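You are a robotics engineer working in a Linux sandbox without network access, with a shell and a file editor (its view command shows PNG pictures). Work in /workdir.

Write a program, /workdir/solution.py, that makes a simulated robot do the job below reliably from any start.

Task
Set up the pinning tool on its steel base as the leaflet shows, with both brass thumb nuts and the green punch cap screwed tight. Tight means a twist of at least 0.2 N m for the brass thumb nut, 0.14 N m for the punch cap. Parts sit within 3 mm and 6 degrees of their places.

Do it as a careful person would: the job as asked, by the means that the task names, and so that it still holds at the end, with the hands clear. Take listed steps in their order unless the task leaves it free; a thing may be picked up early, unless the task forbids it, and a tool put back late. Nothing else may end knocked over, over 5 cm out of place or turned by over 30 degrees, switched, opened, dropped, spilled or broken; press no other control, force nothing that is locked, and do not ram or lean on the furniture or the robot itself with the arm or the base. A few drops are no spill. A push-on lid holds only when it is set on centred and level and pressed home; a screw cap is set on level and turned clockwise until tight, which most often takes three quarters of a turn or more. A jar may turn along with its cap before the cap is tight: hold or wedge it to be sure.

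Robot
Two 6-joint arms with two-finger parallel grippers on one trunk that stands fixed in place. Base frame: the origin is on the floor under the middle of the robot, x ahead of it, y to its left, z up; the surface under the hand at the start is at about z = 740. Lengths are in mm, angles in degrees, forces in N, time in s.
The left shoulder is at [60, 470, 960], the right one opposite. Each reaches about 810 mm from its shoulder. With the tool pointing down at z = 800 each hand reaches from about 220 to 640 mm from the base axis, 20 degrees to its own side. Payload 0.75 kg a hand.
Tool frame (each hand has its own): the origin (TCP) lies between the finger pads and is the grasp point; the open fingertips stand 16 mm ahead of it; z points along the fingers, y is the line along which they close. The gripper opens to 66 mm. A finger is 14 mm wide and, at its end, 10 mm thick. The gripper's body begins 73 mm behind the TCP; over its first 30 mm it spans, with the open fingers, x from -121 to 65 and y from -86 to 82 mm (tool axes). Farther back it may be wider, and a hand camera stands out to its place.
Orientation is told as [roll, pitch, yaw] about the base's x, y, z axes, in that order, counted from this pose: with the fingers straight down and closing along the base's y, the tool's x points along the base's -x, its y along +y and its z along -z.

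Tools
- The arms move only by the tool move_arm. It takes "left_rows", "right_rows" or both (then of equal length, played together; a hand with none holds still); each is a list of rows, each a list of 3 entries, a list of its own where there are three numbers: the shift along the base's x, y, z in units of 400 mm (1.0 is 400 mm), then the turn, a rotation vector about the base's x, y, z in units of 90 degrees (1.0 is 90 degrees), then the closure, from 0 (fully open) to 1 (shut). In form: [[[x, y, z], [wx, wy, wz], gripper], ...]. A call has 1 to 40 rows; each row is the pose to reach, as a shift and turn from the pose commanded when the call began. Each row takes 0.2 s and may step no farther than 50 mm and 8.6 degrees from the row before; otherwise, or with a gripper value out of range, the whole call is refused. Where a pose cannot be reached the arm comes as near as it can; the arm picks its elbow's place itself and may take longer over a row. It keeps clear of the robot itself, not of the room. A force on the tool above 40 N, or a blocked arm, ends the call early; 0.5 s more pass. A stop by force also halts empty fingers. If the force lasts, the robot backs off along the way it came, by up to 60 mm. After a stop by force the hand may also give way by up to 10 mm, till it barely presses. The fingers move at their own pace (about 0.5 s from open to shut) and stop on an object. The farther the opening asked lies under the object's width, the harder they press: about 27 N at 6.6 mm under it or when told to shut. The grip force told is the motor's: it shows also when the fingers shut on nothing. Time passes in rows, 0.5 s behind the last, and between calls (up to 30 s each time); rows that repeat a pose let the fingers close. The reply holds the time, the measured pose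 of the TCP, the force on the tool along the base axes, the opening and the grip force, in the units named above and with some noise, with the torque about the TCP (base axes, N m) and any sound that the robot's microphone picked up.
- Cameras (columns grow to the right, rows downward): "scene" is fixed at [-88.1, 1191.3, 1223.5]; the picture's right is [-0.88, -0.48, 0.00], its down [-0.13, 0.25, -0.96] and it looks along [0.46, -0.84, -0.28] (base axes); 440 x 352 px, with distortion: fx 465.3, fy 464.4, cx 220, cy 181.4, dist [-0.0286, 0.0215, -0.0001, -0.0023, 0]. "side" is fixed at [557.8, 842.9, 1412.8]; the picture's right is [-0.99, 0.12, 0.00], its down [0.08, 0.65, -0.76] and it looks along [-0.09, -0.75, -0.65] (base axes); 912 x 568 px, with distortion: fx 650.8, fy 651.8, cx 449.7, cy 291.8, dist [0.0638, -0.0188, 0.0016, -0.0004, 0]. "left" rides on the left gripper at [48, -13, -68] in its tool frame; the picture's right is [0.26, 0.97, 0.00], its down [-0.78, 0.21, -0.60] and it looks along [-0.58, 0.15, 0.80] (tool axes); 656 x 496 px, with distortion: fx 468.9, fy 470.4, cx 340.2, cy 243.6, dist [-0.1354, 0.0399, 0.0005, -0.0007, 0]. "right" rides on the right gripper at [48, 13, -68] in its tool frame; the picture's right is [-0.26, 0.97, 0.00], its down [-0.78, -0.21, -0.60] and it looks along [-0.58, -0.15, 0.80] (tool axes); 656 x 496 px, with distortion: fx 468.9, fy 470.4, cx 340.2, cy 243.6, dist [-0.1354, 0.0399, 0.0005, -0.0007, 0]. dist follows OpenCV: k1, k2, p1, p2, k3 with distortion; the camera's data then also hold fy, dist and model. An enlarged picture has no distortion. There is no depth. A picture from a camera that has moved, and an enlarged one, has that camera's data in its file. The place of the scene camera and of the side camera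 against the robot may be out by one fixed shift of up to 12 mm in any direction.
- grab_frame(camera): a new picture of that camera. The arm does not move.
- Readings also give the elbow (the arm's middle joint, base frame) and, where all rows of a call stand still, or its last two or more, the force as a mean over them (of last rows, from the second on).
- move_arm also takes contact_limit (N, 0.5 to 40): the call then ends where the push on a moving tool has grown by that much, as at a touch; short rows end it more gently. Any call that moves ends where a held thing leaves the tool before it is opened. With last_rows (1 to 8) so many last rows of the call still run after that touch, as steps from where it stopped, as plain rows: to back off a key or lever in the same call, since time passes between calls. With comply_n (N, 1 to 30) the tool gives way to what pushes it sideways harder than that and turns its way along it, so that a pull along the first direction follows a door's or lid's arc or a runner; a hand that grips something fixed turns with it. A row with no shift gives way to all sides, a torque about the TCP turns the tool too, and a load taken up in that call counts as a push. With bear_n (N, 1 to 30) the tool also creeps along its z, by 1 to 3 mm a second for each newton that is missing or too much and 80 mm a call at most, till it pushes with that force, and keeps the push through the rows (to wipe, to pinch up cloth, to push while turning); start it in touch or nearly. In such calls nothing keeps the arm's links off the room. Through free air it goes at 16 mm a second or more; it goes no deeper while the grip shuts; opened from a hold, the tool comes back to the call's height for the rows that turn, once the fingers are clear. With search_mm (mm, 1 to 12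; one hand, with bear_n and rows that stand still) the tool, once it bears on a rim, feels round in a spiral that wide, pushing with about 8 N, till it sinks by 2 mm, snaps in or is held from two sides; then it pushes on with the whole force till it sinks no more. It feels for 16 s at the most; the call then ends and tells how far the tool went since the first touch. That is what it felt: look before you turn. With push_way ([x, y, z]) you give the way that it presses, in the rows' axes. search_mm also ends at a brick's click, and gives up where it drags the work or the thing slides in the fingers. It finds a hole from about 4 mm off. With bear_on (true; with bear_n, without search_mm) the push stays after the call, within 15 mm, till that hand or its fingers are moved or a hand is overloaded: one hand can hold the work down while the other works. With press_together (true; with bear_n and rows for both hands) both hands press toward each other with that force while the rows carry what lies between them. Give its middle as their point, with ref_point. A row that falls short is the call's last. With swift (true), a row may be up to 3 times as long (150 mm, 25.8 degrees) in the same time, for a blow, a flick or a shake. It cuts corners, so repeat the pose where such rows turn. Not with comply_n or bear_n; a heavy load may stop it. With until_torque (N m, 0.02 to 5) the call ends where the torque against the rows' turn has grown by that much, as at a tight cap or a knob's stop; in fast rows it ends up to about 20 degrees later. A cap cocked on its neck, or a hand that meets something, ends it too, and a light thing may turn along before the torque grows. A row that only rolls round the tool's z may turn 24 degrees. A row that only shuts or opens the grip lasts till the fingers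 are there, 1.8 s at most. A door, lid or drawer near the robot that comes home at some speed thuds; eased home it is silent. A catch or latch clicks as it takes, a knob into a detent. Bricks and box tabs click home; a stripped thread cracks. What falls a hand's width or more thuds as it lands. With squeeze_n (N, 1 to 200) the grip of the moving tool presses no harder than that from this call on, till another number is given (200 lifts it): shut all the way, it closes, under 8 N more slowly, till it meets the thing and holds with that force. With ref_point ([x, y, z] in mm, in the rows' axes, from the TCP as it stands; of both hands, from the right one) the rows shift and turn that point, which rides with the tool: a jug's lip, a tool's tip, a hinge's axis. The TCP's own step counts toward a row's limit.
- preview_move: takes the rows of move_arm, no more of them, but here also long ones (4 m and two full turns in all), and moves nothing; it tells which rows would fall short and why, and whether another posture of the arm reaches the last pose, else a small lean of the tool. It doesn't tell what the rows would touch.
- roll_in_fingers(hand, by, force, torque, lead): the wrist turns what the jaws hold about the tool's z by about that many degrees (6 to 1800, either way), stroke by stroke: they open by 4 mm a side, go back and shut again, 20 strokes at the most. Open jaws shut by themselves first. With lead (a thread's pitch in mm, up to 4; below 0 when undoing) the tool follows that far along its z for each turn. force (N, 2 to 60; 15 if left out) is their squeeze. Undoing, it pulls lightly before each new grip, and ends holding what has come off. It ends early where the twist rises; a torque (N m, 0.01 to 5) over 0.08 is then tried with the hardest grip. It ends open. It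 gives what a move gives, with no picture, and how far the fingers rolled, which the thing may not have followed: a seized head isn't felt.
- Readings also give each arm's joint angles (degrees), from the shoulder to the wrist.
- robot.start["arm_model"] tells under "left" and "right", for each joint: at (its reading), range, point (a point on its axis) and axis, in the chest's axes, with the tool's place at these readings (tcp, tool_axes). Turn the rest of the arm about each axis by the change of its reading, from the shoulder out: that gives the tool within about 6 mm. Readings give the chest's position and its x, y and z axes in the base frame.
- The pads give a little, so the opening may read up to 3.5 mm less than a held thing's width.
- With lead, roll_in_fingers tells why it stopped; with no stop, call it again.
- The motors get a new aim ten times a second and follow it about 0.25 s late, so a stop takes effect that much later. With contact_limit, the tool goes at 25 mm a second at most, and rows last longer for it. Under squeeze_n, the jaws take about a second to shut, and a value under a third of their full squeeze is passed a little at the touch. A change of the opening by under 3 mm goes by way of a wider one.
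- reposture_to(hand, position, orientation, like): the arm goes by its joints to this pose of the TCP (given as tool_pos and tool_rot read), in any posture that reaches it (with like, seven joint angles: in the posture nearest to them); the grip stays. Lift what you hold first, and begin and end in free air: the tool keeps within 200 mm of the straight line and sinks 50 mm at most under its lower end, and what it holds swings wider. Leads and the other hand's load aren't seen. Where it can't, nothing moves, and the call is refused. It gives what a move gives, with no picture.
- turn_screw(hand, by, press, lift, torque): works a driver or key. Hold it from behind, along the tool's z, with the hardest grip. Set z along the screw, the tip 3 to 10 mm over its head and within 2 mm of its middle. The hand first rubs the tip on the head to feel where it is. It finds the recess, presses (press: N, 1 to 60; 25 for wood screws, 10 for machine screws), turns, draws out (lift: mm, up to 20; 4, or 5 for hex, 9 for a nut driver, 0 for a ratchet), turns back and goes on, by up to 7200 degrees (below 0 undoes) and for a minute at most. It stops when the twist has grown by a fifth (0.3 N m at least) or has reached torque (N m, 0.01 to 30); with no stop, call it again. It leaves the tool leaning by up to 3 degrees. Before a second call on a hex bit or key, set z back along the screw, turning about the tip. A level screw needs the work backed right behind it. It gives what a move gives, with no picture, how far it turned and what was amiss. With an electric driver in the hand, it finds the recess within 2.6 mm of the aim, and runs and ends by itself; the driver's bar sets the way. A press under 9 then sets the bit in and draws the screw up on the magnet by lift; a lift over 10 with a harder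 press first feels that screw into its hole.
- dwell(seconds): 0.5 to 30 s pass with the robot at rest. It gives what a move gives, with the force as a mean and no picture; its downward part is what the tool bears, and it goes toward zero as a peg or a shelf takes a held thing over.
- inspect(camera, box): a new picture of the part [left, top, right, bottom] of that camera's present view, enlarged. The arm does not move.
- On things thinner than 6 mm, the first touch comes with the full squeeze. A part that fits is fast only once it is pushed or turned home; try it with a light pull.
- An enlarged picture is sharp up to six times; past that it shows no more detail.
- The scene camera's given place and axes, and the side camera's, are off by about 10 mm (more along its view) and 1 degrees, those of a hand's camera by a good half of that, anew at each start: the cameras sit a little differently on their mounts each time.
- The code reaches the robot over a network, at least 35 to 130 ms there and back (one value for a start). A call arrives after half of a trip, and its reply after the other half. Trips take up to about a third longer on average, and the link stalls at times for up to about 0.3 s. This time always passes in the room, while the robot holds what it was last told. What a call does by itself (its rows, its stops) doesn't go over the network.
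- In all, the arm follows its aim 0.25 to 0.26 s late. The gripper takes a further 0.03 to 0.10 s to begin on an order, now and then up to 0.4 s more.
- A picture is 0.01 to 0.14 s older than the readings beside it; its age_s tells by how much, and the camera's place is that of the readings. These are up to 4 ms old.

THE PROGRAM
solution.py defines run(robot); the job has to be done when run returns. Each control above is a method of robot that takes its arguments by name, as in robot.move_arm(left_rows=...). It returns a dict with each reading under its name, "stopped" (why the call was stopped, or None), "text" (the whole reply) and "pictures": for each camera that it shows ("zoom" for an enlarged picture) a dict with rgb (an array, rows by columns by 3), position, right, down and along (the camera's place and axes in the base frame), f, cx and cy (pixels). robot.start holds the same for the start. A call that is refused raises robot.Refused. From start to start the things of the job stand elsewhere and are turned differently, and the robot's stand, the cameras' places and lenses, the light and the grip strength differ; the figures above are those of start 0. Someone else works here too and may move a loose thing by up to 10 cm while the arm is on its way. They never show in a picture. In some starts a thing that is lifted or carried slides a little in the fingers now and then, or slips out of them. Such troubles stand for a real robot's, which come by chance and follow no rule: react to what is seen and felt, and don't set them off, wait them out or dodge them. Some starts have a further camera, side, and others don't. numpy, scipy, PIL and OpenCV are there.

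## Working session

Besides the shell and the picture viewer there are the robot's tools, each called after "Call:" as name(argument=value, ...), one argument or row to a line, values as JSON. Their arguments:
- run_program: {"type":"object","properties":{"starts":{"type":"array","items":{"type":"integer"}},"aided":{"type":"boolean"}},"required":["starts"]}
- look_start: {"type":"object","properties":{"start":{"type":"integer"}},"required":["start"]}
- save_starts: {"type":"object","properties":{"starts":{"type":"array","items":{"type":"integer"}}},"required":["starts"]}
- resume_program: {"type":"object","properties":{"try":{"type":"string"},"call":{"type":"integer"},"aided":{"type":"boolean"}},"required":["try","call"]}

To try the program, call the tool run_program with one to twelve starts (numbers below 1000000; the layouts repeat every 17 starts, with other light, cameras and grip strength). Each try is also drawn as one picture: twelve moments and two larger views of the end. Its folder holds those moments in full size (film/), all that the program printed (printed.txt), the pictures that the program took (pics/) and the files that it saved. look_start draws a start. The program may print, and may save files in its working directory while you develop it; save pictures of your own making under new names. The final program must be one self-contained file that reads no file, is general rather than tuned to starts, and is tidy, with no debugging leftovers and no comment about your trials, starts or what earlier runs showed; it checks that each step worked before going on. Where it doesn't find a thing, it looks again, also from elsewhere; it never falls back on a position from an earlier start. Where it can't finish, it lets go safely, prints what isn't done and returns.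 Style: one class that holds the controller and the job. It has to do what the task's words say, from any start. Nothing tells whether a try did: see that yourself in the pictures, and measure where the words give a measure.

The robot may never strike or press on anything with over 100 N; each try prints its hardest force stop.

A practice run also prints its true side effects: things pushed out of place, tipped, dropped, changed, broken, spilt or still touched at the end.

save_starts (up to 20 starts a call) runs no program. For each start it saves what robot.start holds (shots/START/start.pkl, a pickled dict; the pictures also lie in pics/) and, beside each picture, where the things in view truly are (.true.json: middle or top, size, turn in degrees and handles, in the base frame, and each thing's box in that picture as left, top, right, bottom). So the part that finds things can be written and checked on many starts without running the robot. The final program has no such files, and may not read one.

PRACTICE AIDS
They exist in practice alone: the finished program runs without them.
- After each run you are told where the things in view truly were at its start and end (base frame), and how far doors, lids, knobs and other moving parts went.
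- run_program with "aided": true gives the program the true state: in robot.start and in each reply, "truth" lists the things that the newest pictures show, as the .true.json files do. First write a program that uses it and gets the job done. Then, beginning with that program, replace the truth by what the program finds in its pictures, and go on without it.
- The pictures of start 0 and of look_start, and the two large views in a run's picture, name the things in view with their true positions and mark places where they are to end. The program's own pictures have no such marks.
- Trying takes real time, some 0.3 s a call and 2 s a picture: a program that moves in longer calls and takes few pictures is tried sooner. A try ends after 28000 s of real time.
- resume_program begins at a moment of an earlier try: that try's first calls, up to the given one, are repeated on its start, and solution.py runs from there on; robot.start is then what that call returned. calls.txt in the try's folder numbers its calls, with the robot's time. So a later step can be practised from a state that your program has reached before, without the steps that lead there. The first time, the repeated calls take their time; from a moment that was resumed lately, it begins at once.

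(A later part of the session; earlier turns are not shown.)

View /workdir/v/a.png

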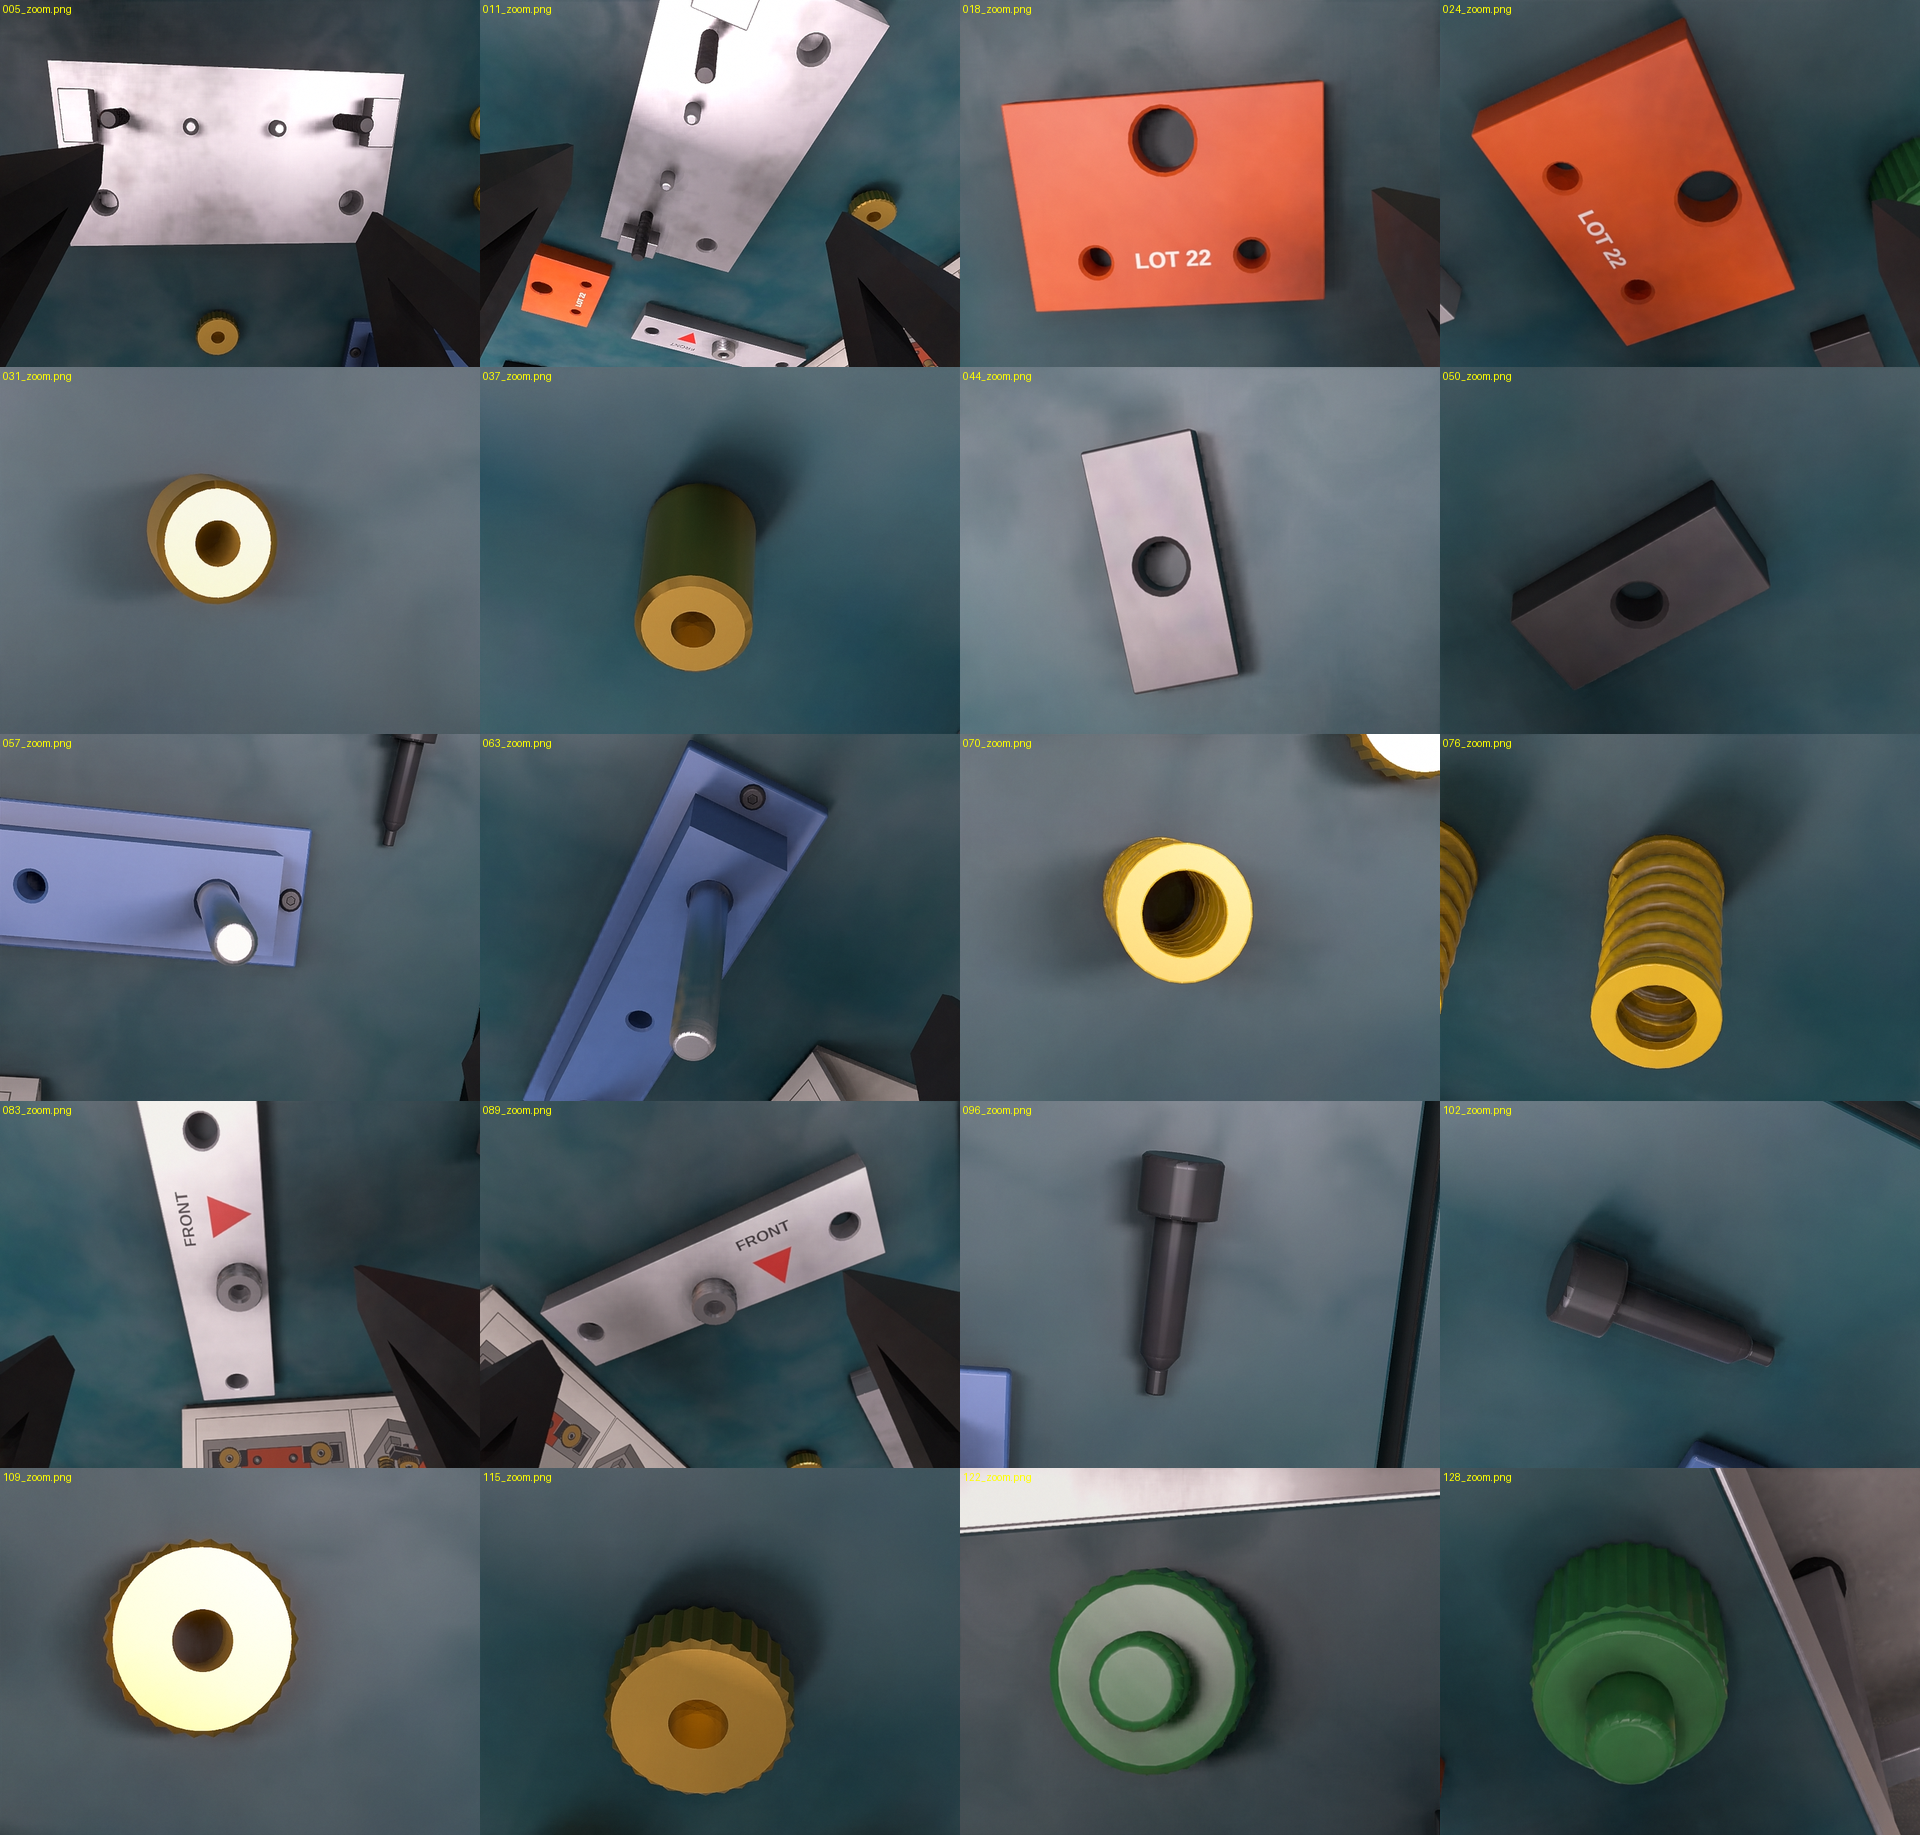

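```bash
cd /workdir; cat > dev/t2.py <<'E'
import cv2,numpy as np,json
np.set_printoptions(precision=1,suppress=True,linewidth=170)
def plane(f,uv,xy,pts,scale=1,off=(0,0)):
    j=json.load(open(f)); K=np.array([[j['f'],0,j['cx']],[0,j['f'],j['cy']],[0,0,1]])
    uv=(np.array(uv,float)-off)*scale
    ok,r,t=cv2.solvePnP(np.c_[np.array(xy,float),np.zeros(len(xy))],uv,K,None,flags=cv2.SOLVEPNP_IPPE)
    R=cv2.Rodrigues(r)[0]; C=(-R.T@t).ravel()
    def ray(p): return R.T@np.linalg.inv(K)@[*((np.array(p,float)-off)*scale),1]
    last=None
    for n,p,z in pts:
        d=ray(p)
        if z is None:
            s=((last[:2]-C[:2])@d[:2])/(d[:2]@d[:2]); X=C+s*d
        else: X=C+d*(z-C[2])/d[2]; last=X
        print(n,X)
plane('runs/002_start9/pics/008_zoom.json',[(362,44),(665,80),(532,494),(186,446)],[(88,46),(88,-46),(-88,-46),(-88,46)],
 [('c',(532,494),0),('bot',(533,548),None),('hole',(424,93),0),('hole',(295,406),0),('holeedge',(268,406),0),('stud',(562,135),0),('top',(560,37),None),('dowel',(522,209),0),('top',(521,180),None),('dowel2',(486,313),0),('heel',(492,469),0),('top',(491,435),None),('heel',(402,459),0),('heel',(503,434),0)])
s=656/480
plane('runs/004_start9/pics/018_zoom.json',[(1002,105),(1324,82),(1324,298),(1036,311)],[(-42,29),(42,29),(42,-29),(-42,-29)],[('big',(1162,140),0),('e',(1197,140),0),('s',(1096,262),0),('s',(1252,254),0),('e',(1270,254),0)],s,(960,0))
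plane('runs/004_start9/pics/089_zoom.json',[(541,1312),(866,1166),(885,1252),(596,1366)],[(-82,22),(82,22),(82,-22),(-82,-22)],[('h',(591,1331),0),('h',(845,1225),0),('e',(860,1222),0),('boss',(715,1307),10),('e',(737,1307),10),('t',(752,1263),0),('t',(791,1247),0),('t',(786,1283),0),('c',(866,1166),0),('bot',(858,1152),None)],s,(480,1101))
E
python3 dev/t2.py; python3 -c "
from PIL import Image
print(Image.open('runs/004_start9/pics/018_zoom.png').size)"; cat runs/004_start9/pics/018_zoom.json; ls runs/004_start9/pics | head -20;  ls runs/003_start9/pics | head -14; cat runs/004_start9/calls.txt | head -12
```

```text
c [-88.  -45.9   0. ]
bot [-88.  -45.7 -19.5]
hole [68.4 22.   0. ]
hole [-68.   22.3   0. ]
holeedge [-69.4  29.3   0. ]
stud [ 56.8 -21.9   0. ]
top [ 56.8 -22.   35.3]
dowel [ 22.1 -18.    0. ]
top [ 22.1 -18.1  10.5]
dowel2 [-22.7 -18.3   0. ]
heel [-81.1 -33.8   0. ]
top [-81.1 -33.9  12. ]
heel [-82.  -10.2   0. ]
heel [-67.9 -33.6   0. ]
big [-0.6 17.5  0. ]
e [ 8.7 16.9  0. ]
s [-22.4 -14.9   0. ]
s [ 22. -15.   0.]
e [ 27.  -15.2   0. ]
h [-68.2   0.6   0. ]
h [68.1  0.2  0. ]
e [74.5 -1.3  0. ]
boss [-0.4 -7.5 10. ]
e [  9.  -12.3  10. ]
t [23.3  0.8  0. ]
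t [42.7  0.6  0. ]
t [ 34.1 -17.4   0. ]
c [81.9 22.   0. ]
bot [ 82.4  22.1 -13.7]
(656, 502)
{"position": [367.6, -42.6, 948.3], "right": [0.0879, 0.9943, -0.0608], "down": [0.9295, -0.0599, 0.3638], "along": [0.358, -0.0884, -0.9295], "f": 958.3, "cx": 324.7, "cy": 474.2, "age_s": 0.112}000_left.json
000_left.png
000_right.json
000_right.png
000_scene.json
000_scene.png
000_side.json
000_side.png
004_left.json
004_left.png
005_zoom.json
005_zoom.png
010_left.json
010_left.png
011_zoom.json
011_zoom.png
017_right.json
017_right.png
018_zoom.json
018_zoom.png
000_left.json
000_left.png
000_right.json
000_right.png
000_scene.json
000_scene.png
000_side.json
000_side.png
116_left.json
116_left.png
118_left.json
118_left.png
121_left.json
121_left.png
1 0.9 s move_arm
2 2.6 s move_arm
3 3.6 s move_arm
4 3.7 s grab_frame
5 3.8 s inspect
6 4.7 s move_arm
7 7.3 s move_arm
8 8.4 s move_arm
9 8.5 s grab_frame
10 8.7 s inspect
11 11.5 s move_arm
12 12.3 s move_arm
```

```bash
cd /workdir; cat > dev/vis0.py <<'E'
import numpy as np, cv2, json, glob, pickle
from types import SimpleNamespace as NS
def rot(v): return cv2.Rodrigues(np.asarray(v,float).reshape(3))[0]
def unrot(R): return cv2.Rodrigues(np.ascontiguousarray(R))[0].ravel()
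def pose(R=None,p=(0,0,0)):
    T=np.eye(4); T[:3,3]=p
    if R is not None: T[:3,:3]=R
    return T
def inv(T): return pose(T[:3,:3].T,-T[:3,:3].T@T[:3,3])
def twist(d): return pose(rot(d[3:]),d[:3])
def untwist(T): return np.r_[T[:3,3],unrot(T[:3,:3])]
def apply(T,P): return P@T[:3,:3].T+T[:3,3]
def flat(x,y,yaw,z=740): return pose(rot([0,0,np.radians(yaw)]),[x,y,z])

def shape(boxes=(),revs=(),rings=(),lines=(),step=3.0):
    rows=[]
    def line(a,b,n1,n2):
        a,b=np.array(a,float),np.array(b,float); L=np.linalg.norm(b-a); k=max(2,int(round(L/step)))
        for s in (np.arange(k)+.5)/k: rows.append([*(a+s*(b-a)),*((b-a)/L),*n1,*n2])
    def circle(x,y,r,z,n1,n2):
        k=max(16,int(round(r*6.3/step*1.5/4))*4)
        for a in (np.arange(k)+.5)*2*np.pi/k:
            c,s=np.cos(a),np.sin(a); rows.append([x+r*c,y+r*s,z,-s,c,0,n1[0]*c,n1[0]*s,n1[1],n2[0]*c,n2[0]*s,n2[1]])
    E=np.eye(3); cones=[]; solids=[]
    for x,y,lx,ly,z0,z1 in boxes:
        c=np.array([x,y,(z0+z1)/2]); h=np.array([lx,ly,z1-z0])/2
        for i in range(3):
            j,k=(i+1)%3,(i+2)%3
            for a in(-1,1):
                for b in(-1,1):
                    m=c+a*h[j]*E[j]+b*h[k]*E[k]; line(m-h[i]*E[i],m+h[i]*E[i],a*E[j],b*E[k])
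        solids.append((0,*c,*h))
    for x,y,prof in revs:
        pr=np.array([(0,prof[0][1]),*prof,(0,prof[-1][1])],float); d=np.diff(pr,axis=0); n=np.c_[d[:,1],-d[:,0]]/np.linalg.norm(d,axis=1)[:,None]
        for i in range(1,len(pr)-1):
            circle(x,y,*pr[i],n[i-1],n[i])
            if d[i,1]>.5:
                solids.append((1,x,y,pr[i,1]+d[i,1]/2,min(pr[i,0],pr[i+1,0]),0,d[i,1]/2))
                k=int(round(d[i,1]/step*1.5))
                for s in (np.arange(k)+.5)/max(k,1): cones.append([x,y,*(pr[i]+s*d[i]),*n[i]])
    for x,y,r,z,up in rings: circle(x,y,r,z,(0,up),(0,up))
    for a,b,n in lines: line(a,b,n,n)
    return NS(rows=np.array(rows),cones=np.array(cones).reshape(-1,6),solids=np.array(solids))

def hidden(solids,eye,P,shrink=.25):
    d=(P-eye)[:,None,:]; d=np.where(np.abs(d)<1e-9,1e-9,d); o=eye-solids[:,1:4]; h=solids[:,4:7]-shrink
    a,b=(-h-o)/d,(h-o)/d; lo,hi=np.minimum(a,b),np.maximum(a,b)
    A=d[...,0]**2+d[...,1]**2; B=d[...,0]*o[:,0]+d[...,1]*o[:,1]; D=B*B-A*(o[:,0]**2+o[:,1]**2-h[:,0]**2); r=np.sqrt(np.maximum(D,0))
    cyl=solids[:,0]>0
    l=np.maximum(lo[...,2],np.where(cyl,(-B-r)/A,lo[...,:2].max(-1))); u=np.minimum(hi[...,2],np.where(cyl,(-B+r)/A,hi[...,:2].min(-1)))
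    return ((l<u)&(u>0)&(l<1)).any(1)

def outline(sh,eye,keep=None):
    R=sh.rows; v=eye-R[:,:3]; v/=np.linalg.norm(v,axis=1)[:,None]
    ok=((v*R[:,6:9]).sum(1)>.03)|((v*R[:,9:12]).sum(1)>.03)
    P,T=[R[:,:3]],[R[:,3:6]]; O=[ok]
    if len(sh.cones):
        x,y,r,z,nr,nz=sh.cones.T; dx,dy=eye[0]-x,eye[1]-y
        c=(r-nz*(eye[2]-z)/nr)/np.hypot(dx,dy)
        for s in(-1,1):
            a=np.arctan2(dy,dx)+s*np.arccos(np.clip(c,-1,1))
            P.append(np.c_[x+r*np.cos(a),y+r*np.sin(a),z]); T.append(np.c_[-nz*np.cos(a),-nz*np.sin(a),nr]); O.append(np.abs(c)<.95)
    P,T,O=np.vstack(P),np.vstack(T),np.concatenate(O)
    if keep is None: keep=O&~hidden(sh.solids,eye,P)
    return P[keep],T[keep],keep

def project(v,X):
    z=np.maximum(X[:,2:],1.); x=X[:,:2]/z; k1,k2,p1,p2,_=v.dist
    r2=np.minimum((x*x).sum(1),2.); g=1+k1*r2+k2*r2*r2; a,b=x[:,0],x[:,1]
    return np.c_[v.f*(a*g+2*p1*a*b+p2*(r2+2*a*a))+v.cx,v.fy*(b*g+p1*(r2+2*b*b)+2*p2*a*b)+v.cy]

def make_view(pic):
    v=NS(f=pic['f'],fy=pic.get('fy',pic['f']),cx=pic['cx'],cy=pic['cy'],dist=np.array(pic.get('dist',[0]*5),float),rgb=pic['rgb'])
    R=np.array([pic['right'],pic['down'],pic['along']],float).T; U,_,V=np.linalg.svd(R); v.T=pose(U@V,pic['position'])
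    im=cv2.GaussianBlur(pic['rgb'].astype(np.float32),(0,0),.8)
    gx,gy=cv2.Scharr(im,-1,1,0)/32,cv2.Scharr(im,-1,0,1)/32
    s=1/(cv2.GaussianBlur(im.mean(2),(0,0),2)+40)**2
    v.J=np.dstack([(gx*gx).sum(2)*s,(gx*gy).sum(2)*s,(gy*gy).sum(2)*s]); v.block=np.zeros(im.shape[:2],np.uint8)
    return v
def strength(v,uv,n):
    J=cv2.remap(v.J,uv[...,0].astype(np.float32),uv[...,1].astype(np.float32),cv2.INTER_CUBIC,borderMode=cv2.BORDER_CONSTANT)
    a,b=n[:,:1],n[:,1:]
    al=J[...,0]*a*a+2*J[...,1]*a*b+J[...,2]*b*b
    return np.sqrt(np.maximum(al-2*(J[...,0]+J[...,2]-al),0))
def visible(v,sh,C):
    P,T,keep=outline(sh,inv(C)[:3,3]); X=apply(C,P); uv=project(v,X); t=project(v,apply(C,P+.2*T))-uv
    L=np.linalg.norm(t,axis=1)+1e-9; n=np.c_[t[:,1],-t[:,0]]/L[:,None]
    H,W=v.block.shape; i=np.round(uv).astype(int); ok=(i[:,0]>2)&(i[:,0]<W-3)&(i[:,1]>2)&(i[:,1]<H-3)&(X[:,2]>20)
    ok[ok]=v.block[i[ok,1],i[ok,0]]==0
    keep=keep.copy(); keep[keep]=ok
    return P[ok],uv[ok],n[ok],keep
def peaks(v,uv,n,reach,K=4):
    s=np.arange(-reach-1,reach+1.01,.5); e=strength(v,uv[:,None]+s[None,:,None]*n[:,None],n)
    m=e[:,1:-1]; top=np.where((m>e[:,:-2])&(m>=e[:,2:]),m,0); k=np.argsort(-top,1)[:,:K]; g=lambda a:np.take_along_axis(a,k,1)
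    a,b,c=g(e[:,:-2]),g(m),g(e[:,2:])
    off=s[1:-1][k]+.25*(a-c)/np.minimum(a-2*b+c,-1e-9)*(g(top)>0)
    return off,np.clip((g(top)-.012)/.05,0,1)
def jac(v,C,P,n):
    X=apply(C,P); base=project(v,X)
    G=np.stack([((project(v,X+.05*e)-base)*n).sum(1)/.05 for e in np.eye(3)],1)@C[:3,:3]
    return np.c_[G,np.cross(P,G)]
def fit(v,sh,C,sig,reaches=(12,6,3,2)):
    """C part->camera; sig prior sigmas in part frame."""
    C0=C; W0=np.diag(1/np.asarray(sig,float)**2)
    for reach in reaches:
        P,uv,n,keep=visible(v,sh,C)
        if len(P)<12: return None
        off,q=peaks(v,uv,n,reach); J=jac(v,C,P,n); d=np.zeros(6); d0=untwist(inv(C0)@C)
        for s in np.geomspace(reach*.6,max(reach*.25,.6),6):
            r=off-(J@d)[:,None]; w=q*np.exp(-.5*(r/s)**2); w/=w.sum(1,keepdims=True)+.25
            ws=w.sum(1)/s**2*.3; t=(w*off).sum(1)/(w.sum(1)+1e-9)
            d=np.linalg.solve((J.T*ws)@J+W0,J.T@(ws*t)-W0@d0)
        C=C@twist(d)
    r=off-(J@d)[:,None]; score=(q*np.exp(-.5*(r/.8)**2)).max(1)
    return NS(C=C,score=score.mean(),n=len(P),P=P,nrm=n,meas=(uv*n).sum(1)+t,w=w.sum(1),keep=keep,info=(J.T*ws)@J,res=t-J@d)
def slide(v,sh,C,win,step=2):
    P,uv,n,_=visible(v,sh,C)
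    if len(P)<12: return 0,C
    k=max(1,len(P)//150); uv,n=uv[::k],n[::k]
    g=np.arange(-win,win+1,step); sft=np.stack(np.meshgrid(g,g),-1).reshape(-1,2)
    e=np.clip(strength(v,uv[:,None]+sft[None],n)/.08,0,1).mean(0); b=sft[e.argmax()]
    z=apply(C,P)[:,2].mean(); R=rot([-b[1]/v.f,b[0]/v.f,0])
    return e.max(),pose(R)@C
def draw(v,items,scale=1,crop=None):
    im=cv2.resize(v.rgb[...,::-1],None,fx=scale,fy=scale,interpolation=cv2.INTER_CUBIC).copy(); U=[]
    for sh,C,*col in items:
        P,uv,n,_=visible(v,sh,C); U.append(uv)
        for u in uv: cv2.circle(im,tuple(np.round(((u+.5)*scale-.5)*8).astype(int).tolist()),8,col[0] if col else (0,255,0),-1,cv2.LINE_AA,3)
    if crop:
        U=np.vstack(U)*scale; c=(U.min(0)+U.max(0))/2; im=cv2.getRectSubPix(im,crop,tuple(map(float,c)))
    return im
def grid(ims,cols,out):
    h=max(i.shape[0] for i in ims); w=max(i.shape[1] for i in ims); W=np.zeros((h*((len(ims)+cols-1)//cols),w*cols,3),np.uint8)
    for k,i in enumerate(ims): W[k//cols*h:k//cols*h+i.shape[0],k%cols*w:k%cols*w+i.shape[1]]=i
    cv2.imwrite(out,W)
def load(run):
    L=pickle.load(open(run+'/log.pkl','rb')); fs=sorted(f for f in glob.glob(run+'/pics/*.png') if '/000_' not in f); out=[]; last=L[0]; k=0
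    for d in L[1:]:
        if 'left_tool_pos' in d: last=d
        for c,p in d['pics'].items():
            assert c in fs[k]; p=dict(p,rgb=cv2.imread(fs[k])[...,::-1].copy()); v=make_view(p); v.cam=c; v.rd=last; v.tag=d['tag']; v.file=fs[k]; out.append(v); k+=1
    return L,out
def base_shape(g=None):
    g=g or dict(L=176,W=92,H=20,hx=68,hy=22,hr=7.3,sx=57,sy=-22,sr=4,sh=56,dx=22,dy=-18,dr=4,dh=28,bx=75,by=-22,bl=14,bw=24,bh=32)
    g=NS(**g)
    return shape([(0,0,g.L,g.W,0,g.H)]+[(s*g.bx,g.by,g.bl,g.bw,g.H,g.bh) for s in(-1,1)],
      [(s*g.sx,g.sy,[(g.sr,g.H),(g.sr,g.sh)]) for s in(-1,1)]+[(s*g.dx,g.dy,[(g.dr,g.H),(g.dr,g.dh)]) for s in(-1,1)],[(s*g.hx,g.hy,g.hr,g.H,1) for s in(-1,1)])
E
cat > dev/t3.py <<'E'
import sys; sys.path.insert(0,'dev')
from vis0 import *
np.set_printoptions(precision=2,suppress=True,linewidth=170)
sh=base_shape(); ims=[]
for s in (9,10):
    L,V=load(f'runs/003_start{s}'); o=L[0]['truth'][0]; B=flat(*o['centre'][:2],o['yaw']); out=[]
    for v in V:
        v.block=cv2.dilate(cv2.morphologyEx((cv2.GaussianBlur(v.rgb,(0,0),1).max(2)<42).astype(np.uint8),cv2.MORPH_OPEN,np.ones((25,25))),np.ones((7,7)))
        best=max((slide(v,sh,inv(v.T)@B@flat(0,0,a,0),70,3) for a in(-4,-2,0,2,4)),key=lambda r:r[0])
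        f=fit(v,sh,best[1],[30,30,30,.1,.1,.1],(14,8,4,3,2))
        Tc=B@inv(f.C); e=Tc@inv(v.T)
        print(f'{f.score:.2f}',f.n,'dp',Tc[:3,3]-v.T[:3,3],'dR',np.degrees(unrot(e[:3,:3])),'camfr',np.degrees(unrot(v.T[:3,:3].T@Tc[:3,:3])),v.rd['left_joint angles'])
        if len(ims)<6 and len(out)%5==0: ims.append(draw(v,[(sh,f.C),(sh,inv(v.T)@B,(0,0,255))]))
        out.append((v.T,f,v.rd))
    pickle.dump((B,out),open(f'dev/basefit{s}.pkl','wb'))
grid(ims,3,'v/a.png')
E
time python3 dev/t3.py
```

```text
0.69 571 dp [-1.53  1.04  3.4 ] dR [ 1.4  -0.87  0.28] camfr [-0.27  1.37  0.91] [35.5, 13.4, 0.0, 96.1, 10.6, 63.6, -7.1]
0.68 416 dp [ 1.12 -0.32  6.35] dR [ 0.79 -1.3   0.21] camfr [0.07 1.44 0.54] [47.6, 35.2, 0.0, 68.1, -10.3, 83.3, -24.9]
0.80 384 dp [-5.72 -4.08  2.76] dR [ 1.31 -3.07  0.98] camfr [-1.48  3.14 -0.23] [46.0, 61.7, 0.0, 20.7, -6.4, 116.4, -6.6]
0.81 379 dp [-1.08  1.74  3.07] dR [ 1.1  -1.27  0.2 ] camfr [0.64 1.23 0.97] [35.1, 20.7, 0.0, 94.2, 8.8, 58.5, -55.4]
0.70 335 dp [0.27 2.8  3.96] dR [ 0.38 -1.84  0.69] camfr [0.81 1.8  0.31] [40.3, 36.3, 0.0, 68.8, -0.3, 79.9, -80.4]
0.74 517 dp [-6.78 -3.44  1.13] dR [ 1.55 -2.51  0.84] camfr [-2.51  1.75 -0.2 ] [41.2, 37.2, 0.0, 53.8, 2.0, 97.3, 29.5]
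0.77 349 dp [-4.44 -5.32  1.63] dR [ 1.02 -2.15  0.35] camfr [-2.24 -0.06 -0.88] [48.4, 37.1, 0.0, 67.6, -9.2, 81.0, 76.7]
0.77 350 dp [-1.35  1.63  2.75] dR [ 1.24 -1.27  0.15] camfr [1.48 0.63 0.76] [30.8, 23.2, 0.0, 97.6, 19.3, 52.0, -97.4]
0.65 512 dp [-3.97  0.23  2.41] dR [ 0.34 -2.06  0.07] camfr [-1.81  0.91  0.52] [51.8, 16.8, 0.0, 90.6, -12.2, 68.6, 21.2]
0.69 339 dp [0.6  1.48 3.57] dR [ 0.36 -1.61  0.43] camfr [1.22 1.12 0.38] [39.6, 30.5, 0.0, 82.7, 2.2, 65.2, -100.9]
0.62 456 dp [-4.62 -0.93  2.43] dR [ 0.33 -1.88 -0.21] camfr [-1.73  0.55  0.61] [50.1, 23.3, 0.0, 94.7, -15.2, 57.1, 26.5]
0.73 466 dp [-6.24 -3.58  0.51] dR [ 1.14 -2.5   0.57] camfr [-2.67  0.73 -0.48] [46.3, 31.8, 0.0, 67.2, -3.4, 85.3, 50.4]
0.80 370 dp [-0.71  1.47  2.8 ] dR [ 1.   -1.35  0.3 ] camfr [1.33 0.81 0.7 ] [32.1, 14.6, 0.0, 98.0, 10.9, 57.7, -93.1]
0.77 349 dp [-1.42  2.05  2.99] dR [ 1.26 -1.56  0.42] camfr [1.4  1.32 0.69] [32.5, 30.0, 0.0, 84.9, 13.6, 64.5, -84.7]
0.68 401 dp [-5.53 -4.01  1.55] dR [ 0.66 -2.57  0.21] camfr [-2.53  0.59 -0.6 ] [53.3, 38.7, 0.0, 64.8, -16.3, 85.2, 55.3]
0.85 316 dp [-2.34 -1.58  5.03] dR [ 0.78 -2.71  0.53] camfr [0.86 2.7  0.42] [49.6, 41.5, 0.0, 53.3, -12.0, 97.2, -57.1]
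0.71 450 dp [-6.41 -1.39  1.32] dR [ 1.39 -2.04  0.18] camfr [-2.29  0.81  0.48] [37.0, 29.0, 0.0, 76.2, 7.9, 75.6, 31.6]
0.65 479 dp [-5.13 -2.58  2.34] dR [ 0.21 -1.66 -0.31] camfr [-1.65 -0.27  0.28] [51.7, 16.8, 0.0, 102.8, -17.8, 49.6, 52.5]
0.69 393 dp [-6.26 -3.75  1.33] dR [ 1.49 -2.33  0.27] camfr [-2.68  0.74 -0.08] [41.3, 37.6, 0.0, 71.4, -0.4, 75.9, 47.5]
0.63 513 dp [-4.64  0.01  2.04] dR [-0.08 -2.23 -0.14] camfr [-2.14  0.61  0.22] [57.6, 20.8, 0.0, 89.5, -19.8, 68.6, 31.8]
0.58 440 dp [-2.55 -1.66  4.02] dR [ 1.27 -1.69  0.56] camfr [-1.    1.93  0.23] [43.2, 44.2, 0.0, 56.8, -2.7, 90.1, 6.6]
0.80 373 dp [-4.63 -4.48  1.49] dR [ 2.01 -2.06  0.74] camfr [-2.16  2.02 -0.31] [37.5, 53.8, 0.0, 40.9, 6.1, 101.4, 30.2]
0.81 348 dp [-1.84 -0.63  4.28] dR [ 0.91 -2.14  0.2 ] camfr [0.25 2.11 0.97] [44.9, 35.7, 0.0, 73.8, -6.9, 75.3, -40.6]
0.83 338 dp [-1.85 -1.44  4.32] dR [ 1.56 -2.27  0.99] camfr [ 0.38  2.9  -0.02] [41.3, 56.0, 0.0, 31.6, -0.6, 109.7, -40.7]
0.76 392 dp [0.14 2.3  2.68] dR [ 0.82 -1.66  0.8 ] camfr [1.5  1.34 0.07] [33.9, 28.7, 0.0, 75.3, 6.9, 78.3, -102.6]
0.64 486 dp [-5.11 -2.38  2.46] dR [ 1.06 -2.44  0.3 ] camfr [-1.73  1.97  0.54] [47.7, 36.4, 0.0, 63.2, -7.6, 87.9, 10.1]
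0.72 550 dp [-1.7   4.56  9.91] dR [-3.11  3.67  1.63] camfr [ 1.74 -1.92 -4.37] [47.3, 5.7, 0.0, 106.2, 9.2, 59.6, 4.8]
0.68 501 dp [-4.93  6.89  6.71] dR [-2.43  3.59  1.76] camfr [-0.03 -2.98 -3.6 ] [57.2, 29.8, 0.0, 77.2, -8.9, 81.6, -14.8]
0.81 479 dp [ 2.88  5.19 12.49] dR [-3.11  4.18 -0.02] camfr [ 2.46 -4.51 -0.86] [52.0, 63.3, 0.0, 14.8, 1.3, 124.8, 14.8]
0.71 475 dp [-0.44  5.34  7.71] dR [-2.65  3.6   1.86] camfr [-0.7 -2.3 -4.2] [45.7, 19.6, 0.0, 94.4, 6.4, 65.1, -32.0]
0.81 305 dp [0.45 8.63 4.99] dR [-2.88  3.47  1.48] camfr [-3.23 -2.41 -2.51] [50.6, 36.6, 0.0, 67.9, -2.7, 86.7, -58.0]
0.79 476 dp [-2.34  3.2  13.44] dR [-3.67  3.33  0.78] camfr [ 4.18 -2.32 -1.52] [47.8, 34.3, 0.0, 60.1, 9.8, 95.4, 47.9]
0.81 338 dp [ 1.88 -0.92 12.13] dR [-3.3   4.16  1.86] camfr [ 5.18  2.15 -0.42] [55.4, 32.3, 0.0, 75.2, -2.9, 75.3, 94.6]
0.78 321 dp [-1.07  7.13  5.01] dR [-2.67  2.33  2.51] camfr [-2.8   0.19 -3.31] [42.9, 21.3, 0.0, 99.3, 11.5, 54.7, -68.7]
0.71 579 dp [-2.74  4.1  11.22] dR [-2.8   4.61  1.57] camfr [ 4.27 -1.67 -3.24] [59.7, 17.1, 0.0, 88.8, -5.7, 73.9, 38.6]
0.79 285 dp [-0.02  9.11  3.79] dR [-2.66  2.98  2.13] camfr [-3.64 -0.38 -2.67] [51.3, 29.7, 0.0, 83.4, -3.5, 70.1, -74.6]
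0.65 565 dp [-3.49  1.64 10.4 ] dR [-2.56  4.11  2.32] camfr [ 4.01 -0.62 -3.52] [57.7, 23.3, 0.0, 92.9, -7.8, 62.3, 41.9]
0.70 479 dp [ 0.66 -2.6  13.11] dR [-2.76  4.12  1.51] camfr [ 5.02  0.46 -1.23] [52.5, 27.7, 0.0, 73.7, 3.9, 81.8, 67.8]
0.80 354 dp [-2.07  8.29  3.61] dR [-2.83  2.59  1.97] camfr [-2.87 -0.38 -3.19] [45.1, 12.1, 0.0, 99.7, 3.2, 62.5, -64.1]
0.80 296 dp [-0.62  7.14  5.58] dR [-2.89  2.74  2.05] camfr [-2.97 -1.19 -3.13] [43.6, 28.8, 0.0, 85.7, 9.2, 69.0, -60.7]
0.68 518 dp [ 0.49 -1.63 11.72] dR [-2.75  4.91  1.74] camfr [ 5.8   0.99 -0.17] [60.4, 38.5, 0.0, 63.1, -8.6, 88.4, 80.7]
0.79 414 dp [-1.85  7.69  6.37] dR [-2.17  3.7   0.76] camfr [-0.85 -3.84 -1.88] [59.2, 46.5, 0.0, 44.4, -12.1, 109.2, -28.6]
0.81 459 dp [ 0.5   2.21 14.36] dR [-4.02  3.11  1.54] camfr [ 4.69 -0.99 -2.28] [44.4, 25.0, 0.0, 81.9, 14.4, 74.8, 56.8]
0.70 506 dp [-1.1   1.31 11.1 ] dR [-2.7   4.26  2.3 ] camfr [ 4.61  1.63 -2.6 ] [60.9, 16.3, 0.0, 100.8, -10.7, 54.5, 76.3]
0.77 335 dp [ 2.11 -0.21 13.58] dR [-3.73  3.66  1.96] camfr [ 5.35  0.36 -1.54] [48.2, 33.9, 0.0, 77.0, 6.8, 74.3, 72.0]
0.69 567 dp [-3.33  0.91 10.88] dR [-2.05  4.88  1.9 ] camfr [ 5.19 -0.34 -2.14] [66.0, 23.6, 0.0, 82.6, -12.9, 77.6, 56.5]
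0.75 448 dp [-2.01  1.84 12.13] dR [-3.23  3.69  1.28] camfr [ 3.71 -2.84 -1.96] [50.5, 44.4, 0.0, 55.8, 3.2, 95.7, 34.0]
0.40 434 dp [-4.98  4.58 12.37] dR [-4.3   1.92  0.32] camfr [ 3.58 -3.04 -0.5 ] [43.8, 48.5, 0.0, 50.9, 13.7, 98.4, 56.6]
0.72 456 dp [-3.83  5.38  8.19] dR [-2.49  3.67  1.81] camfr [ 0.42 -3.3  -3.45] [55.0, 37.7, 0.0, 69.9, -6.3, 85.0, -11.0]
0.76 459 dp [3.38 7.33 9.37] dR [-2.84  4.34  0.27] camfr [ 0.85 -4.93 -1.39] [49.7, 58.6, 0.0, 26.7, 1.8, 118.6, -12.1]
0.79 330 dp [-1.38  9.97  3.38] dR [-3.27  2.71  1.55] camfr [-3.8  -0.98 -2.24] [46.5, 25.2, 0.0, 79.6, 0.8, 79.6, -68.8]
0.65 562 dp [ 2.66  0.12 14.4 ] dR [-2.46  5.47  1.31] camfr [ 5.45 -2.29 -1.63] [55.4, 38.2, 0.0, 58.8, -1.9, 95.8, 37.6]
real	0m18.638s
user	0m19.406s
sys	0m1.869s
```

View /workdir/v/a.png

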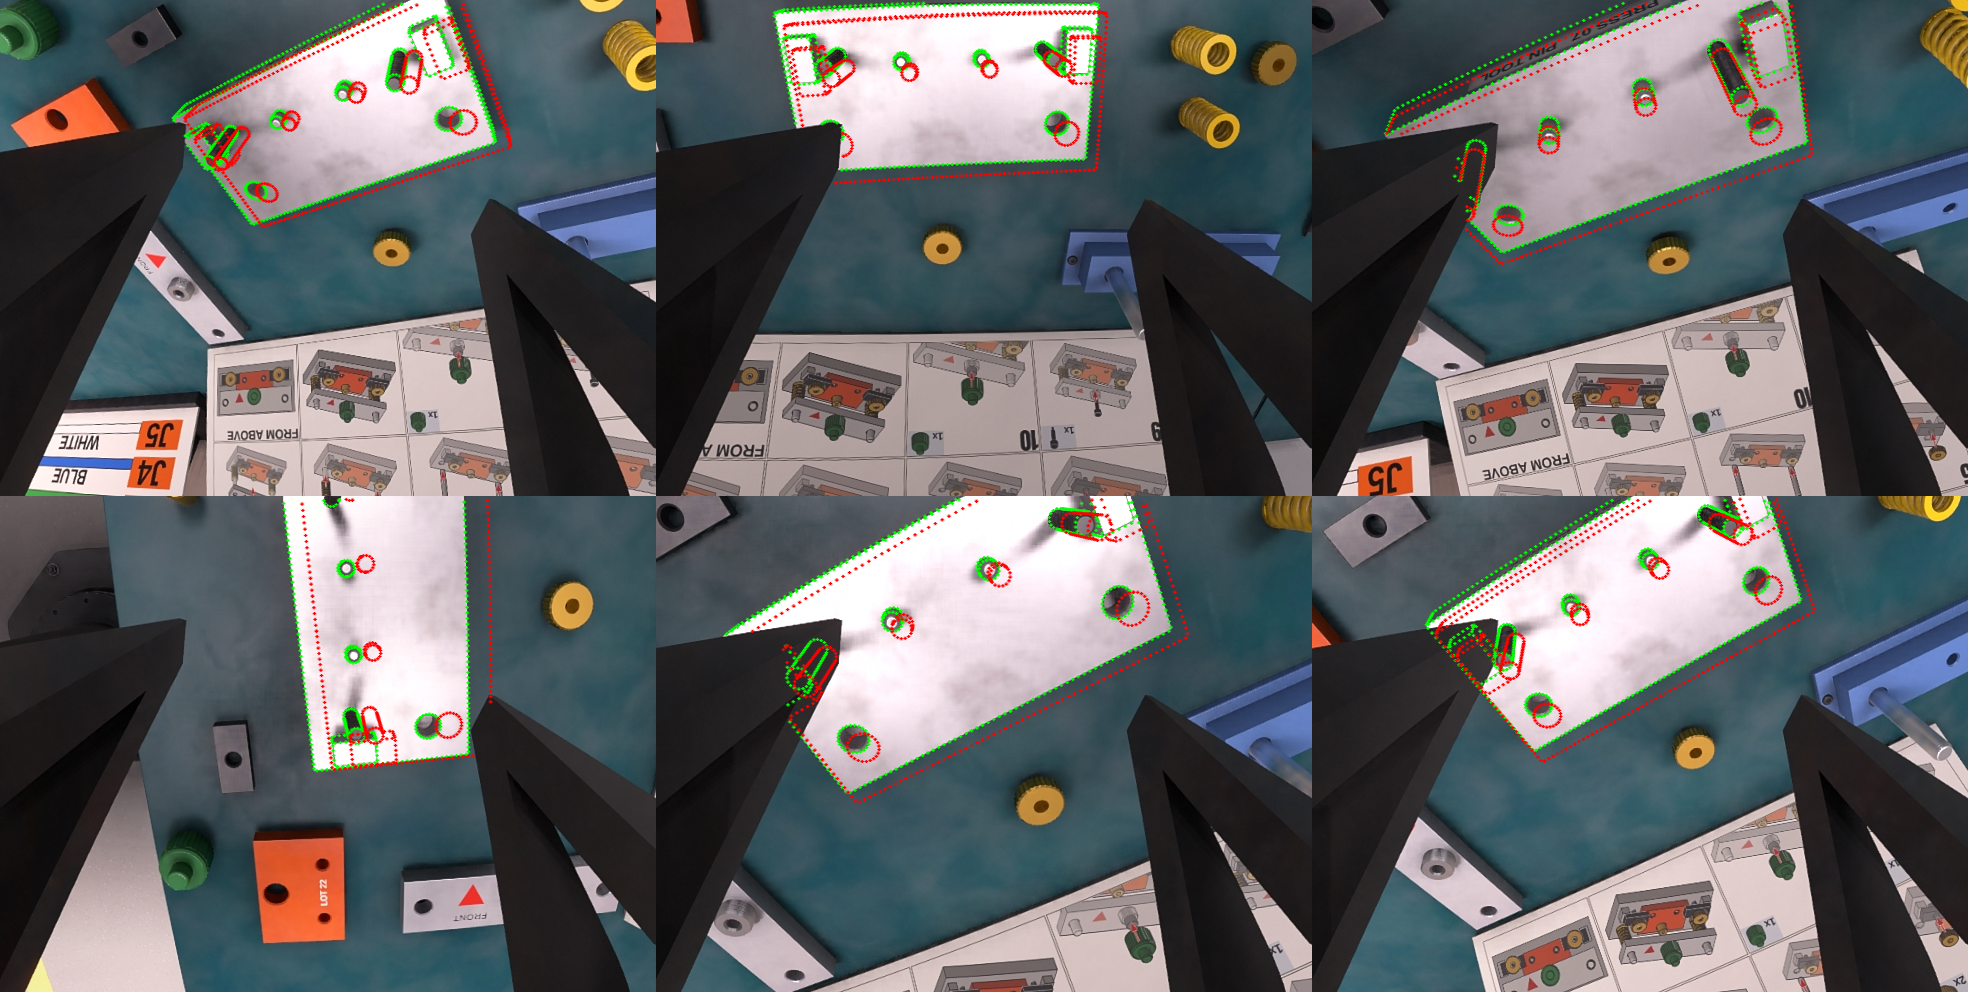

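```bash
cd /workdir; cat > dev/geo.py <<'E'
from vis0 import *
def refine(make,g,free,views,iters=3,sig=[30,30,30,.1,.1,.1],reaches=(4,3,2),verbose=True,gs=1.0):
    # views: list of [v,C]
    for it in range(iters):
        sh=make(g); shs=[]
        for k in free:
            for e in (.01,-.01):
                s2=make({**g,k:g[k]+e})
                if s2.rows.shape==sh.rows.shape and s2.cones.shape==sh.cones.shape: break
            shs.append((s2,e))
        H=np.eye(len(free))/gs**2; b=np.zeros(len(free)); sc=[]
        for vc in views:
            v,C=vc[:2]; f=fit(v,sh,C,sig,reaches)
            if f is None: continue
            vc[1]=C=f.C; sc.append(f.score); eye=inv(C)[:3,3]
            P=outline(sh,eye,f.keep)[0]; J=jac(v,C,P,f.nrm); r=f.meas-(project(v,apply(C,P))*f.nrm).sum(1)
            G=np.stack([((outline(s2,eye,f.keep)[0]-P)/e*J[:,:3]).sum(1) for s2,e in shs],1)
            w=f.w; A=(J.T*w)@J+np.diag(1/np.array(sig)**2); B=(J.T*w)@G
            H+=(G.T*w)@G-B.T@np.linalg.solve(A,B); b+=G.T@(w*r)-B.T@np.linalg.solve(A,J.T@(w*r))
        d=np.linalg.solve(H,b)
        for k,x in zip(free,d): g[k]+=x
    if verbose: print('score',np.round(np.mean(sc),3),len(sc),{k:round(float(g[k]),2) for k in free})
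    return g
E
cat > dev/t4.py <<'E'
import sys; sys.path.insert(0,'dev')
from geo import *
views=[]
for s in (9,10):
    L,V=load(f'runs/003_start{s}'); B,out=pickle.load(open(f'dev/basefit{s}.pkl','rb'))
    for v,o in zip(V,out):
        v.block=cv2.dilate(cv2.morphologyEx((cv2.GaussianBlur(v.rgb,(0,0),1).max(2)<55).astype(np.uint8),cv2.MORPH_OPEN,np.ones((25,25))),np.ones((9,9)))
        if o[1].score>.5: views.append([v,o[1].C,s])
g=dict(L=176,W=92,H=20,hx=68,hy=22,hr=7.3,sx=57,sy=-22,sr=4,sh=56,dx=22,dy=-18,dr=4,dh=28,bx=75,by=-22,bl=14,bw=24,bh=32)
for s in (9,10):
    refine(base_shape,dict(g),[k for k in g if k not in('hx',)],[v for v in views if v[2]==s],5)
g=refine(base_shape,g,[k for k in g if k not in('hx',)],views,3)
grid([draw(v,[(base_shape(g),C)],2,(800,560)) for v,C,_ in views[2::14]],2,'v/a.png')
E
time python3 dev/t4.py
```

```text
score 0.845 26 {'L': 176.2, 'W': 92.32, 'H': 19.61, 'hy': 22.02, 'hr': 7.16, 'sx': 56.12, 'sy': -21.95, 'sr': 3.76, 'sh': 56.41, 'dx': 22.01, 'dy': -17.98, 'dr': 3.94, 'dh': 27.44, 'bx': 75.19, 'by': -21.84, 'bl': 13.79, 'bw': 23.92, 'bh': 31.02}
score 0.847 25 {'L': 176.63, 'W': 92.46, 'H': 19.58, 'hy': 22.0, 'hr': 7.12, 'sx': 56.25, 'sy': -21.9, 'sr': 3.71, 'sh': 56.62, 'dx': 22.04, 'dy': -17.94, 'dr': 3.9, 'dh': 27.53, 'bx': 75.28, 'by': -21.89, 'bl': 13.8, 'bw': 23.82, 'bh': 31.03}
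score 0.841 51 {'L': 176.41, 'W': 92.39, 'H': 19.6, 'hy': 22.01, 'hr': 7.14, 'sx': 56.21, 'sy': -21.91, 'sr': 3.75, 'sh': 56.48, 'dx': 22.03, 'dy': -17.96, 'dr': 3.91, 'dh': 27.58, 'bx': 75.17, 'by': -21.87, 'bl': 13.77, 'bw': 23.93, 'bh': 31.16}
real	0m21.185s
user	0m20.824s
sys	0m0.560s
```

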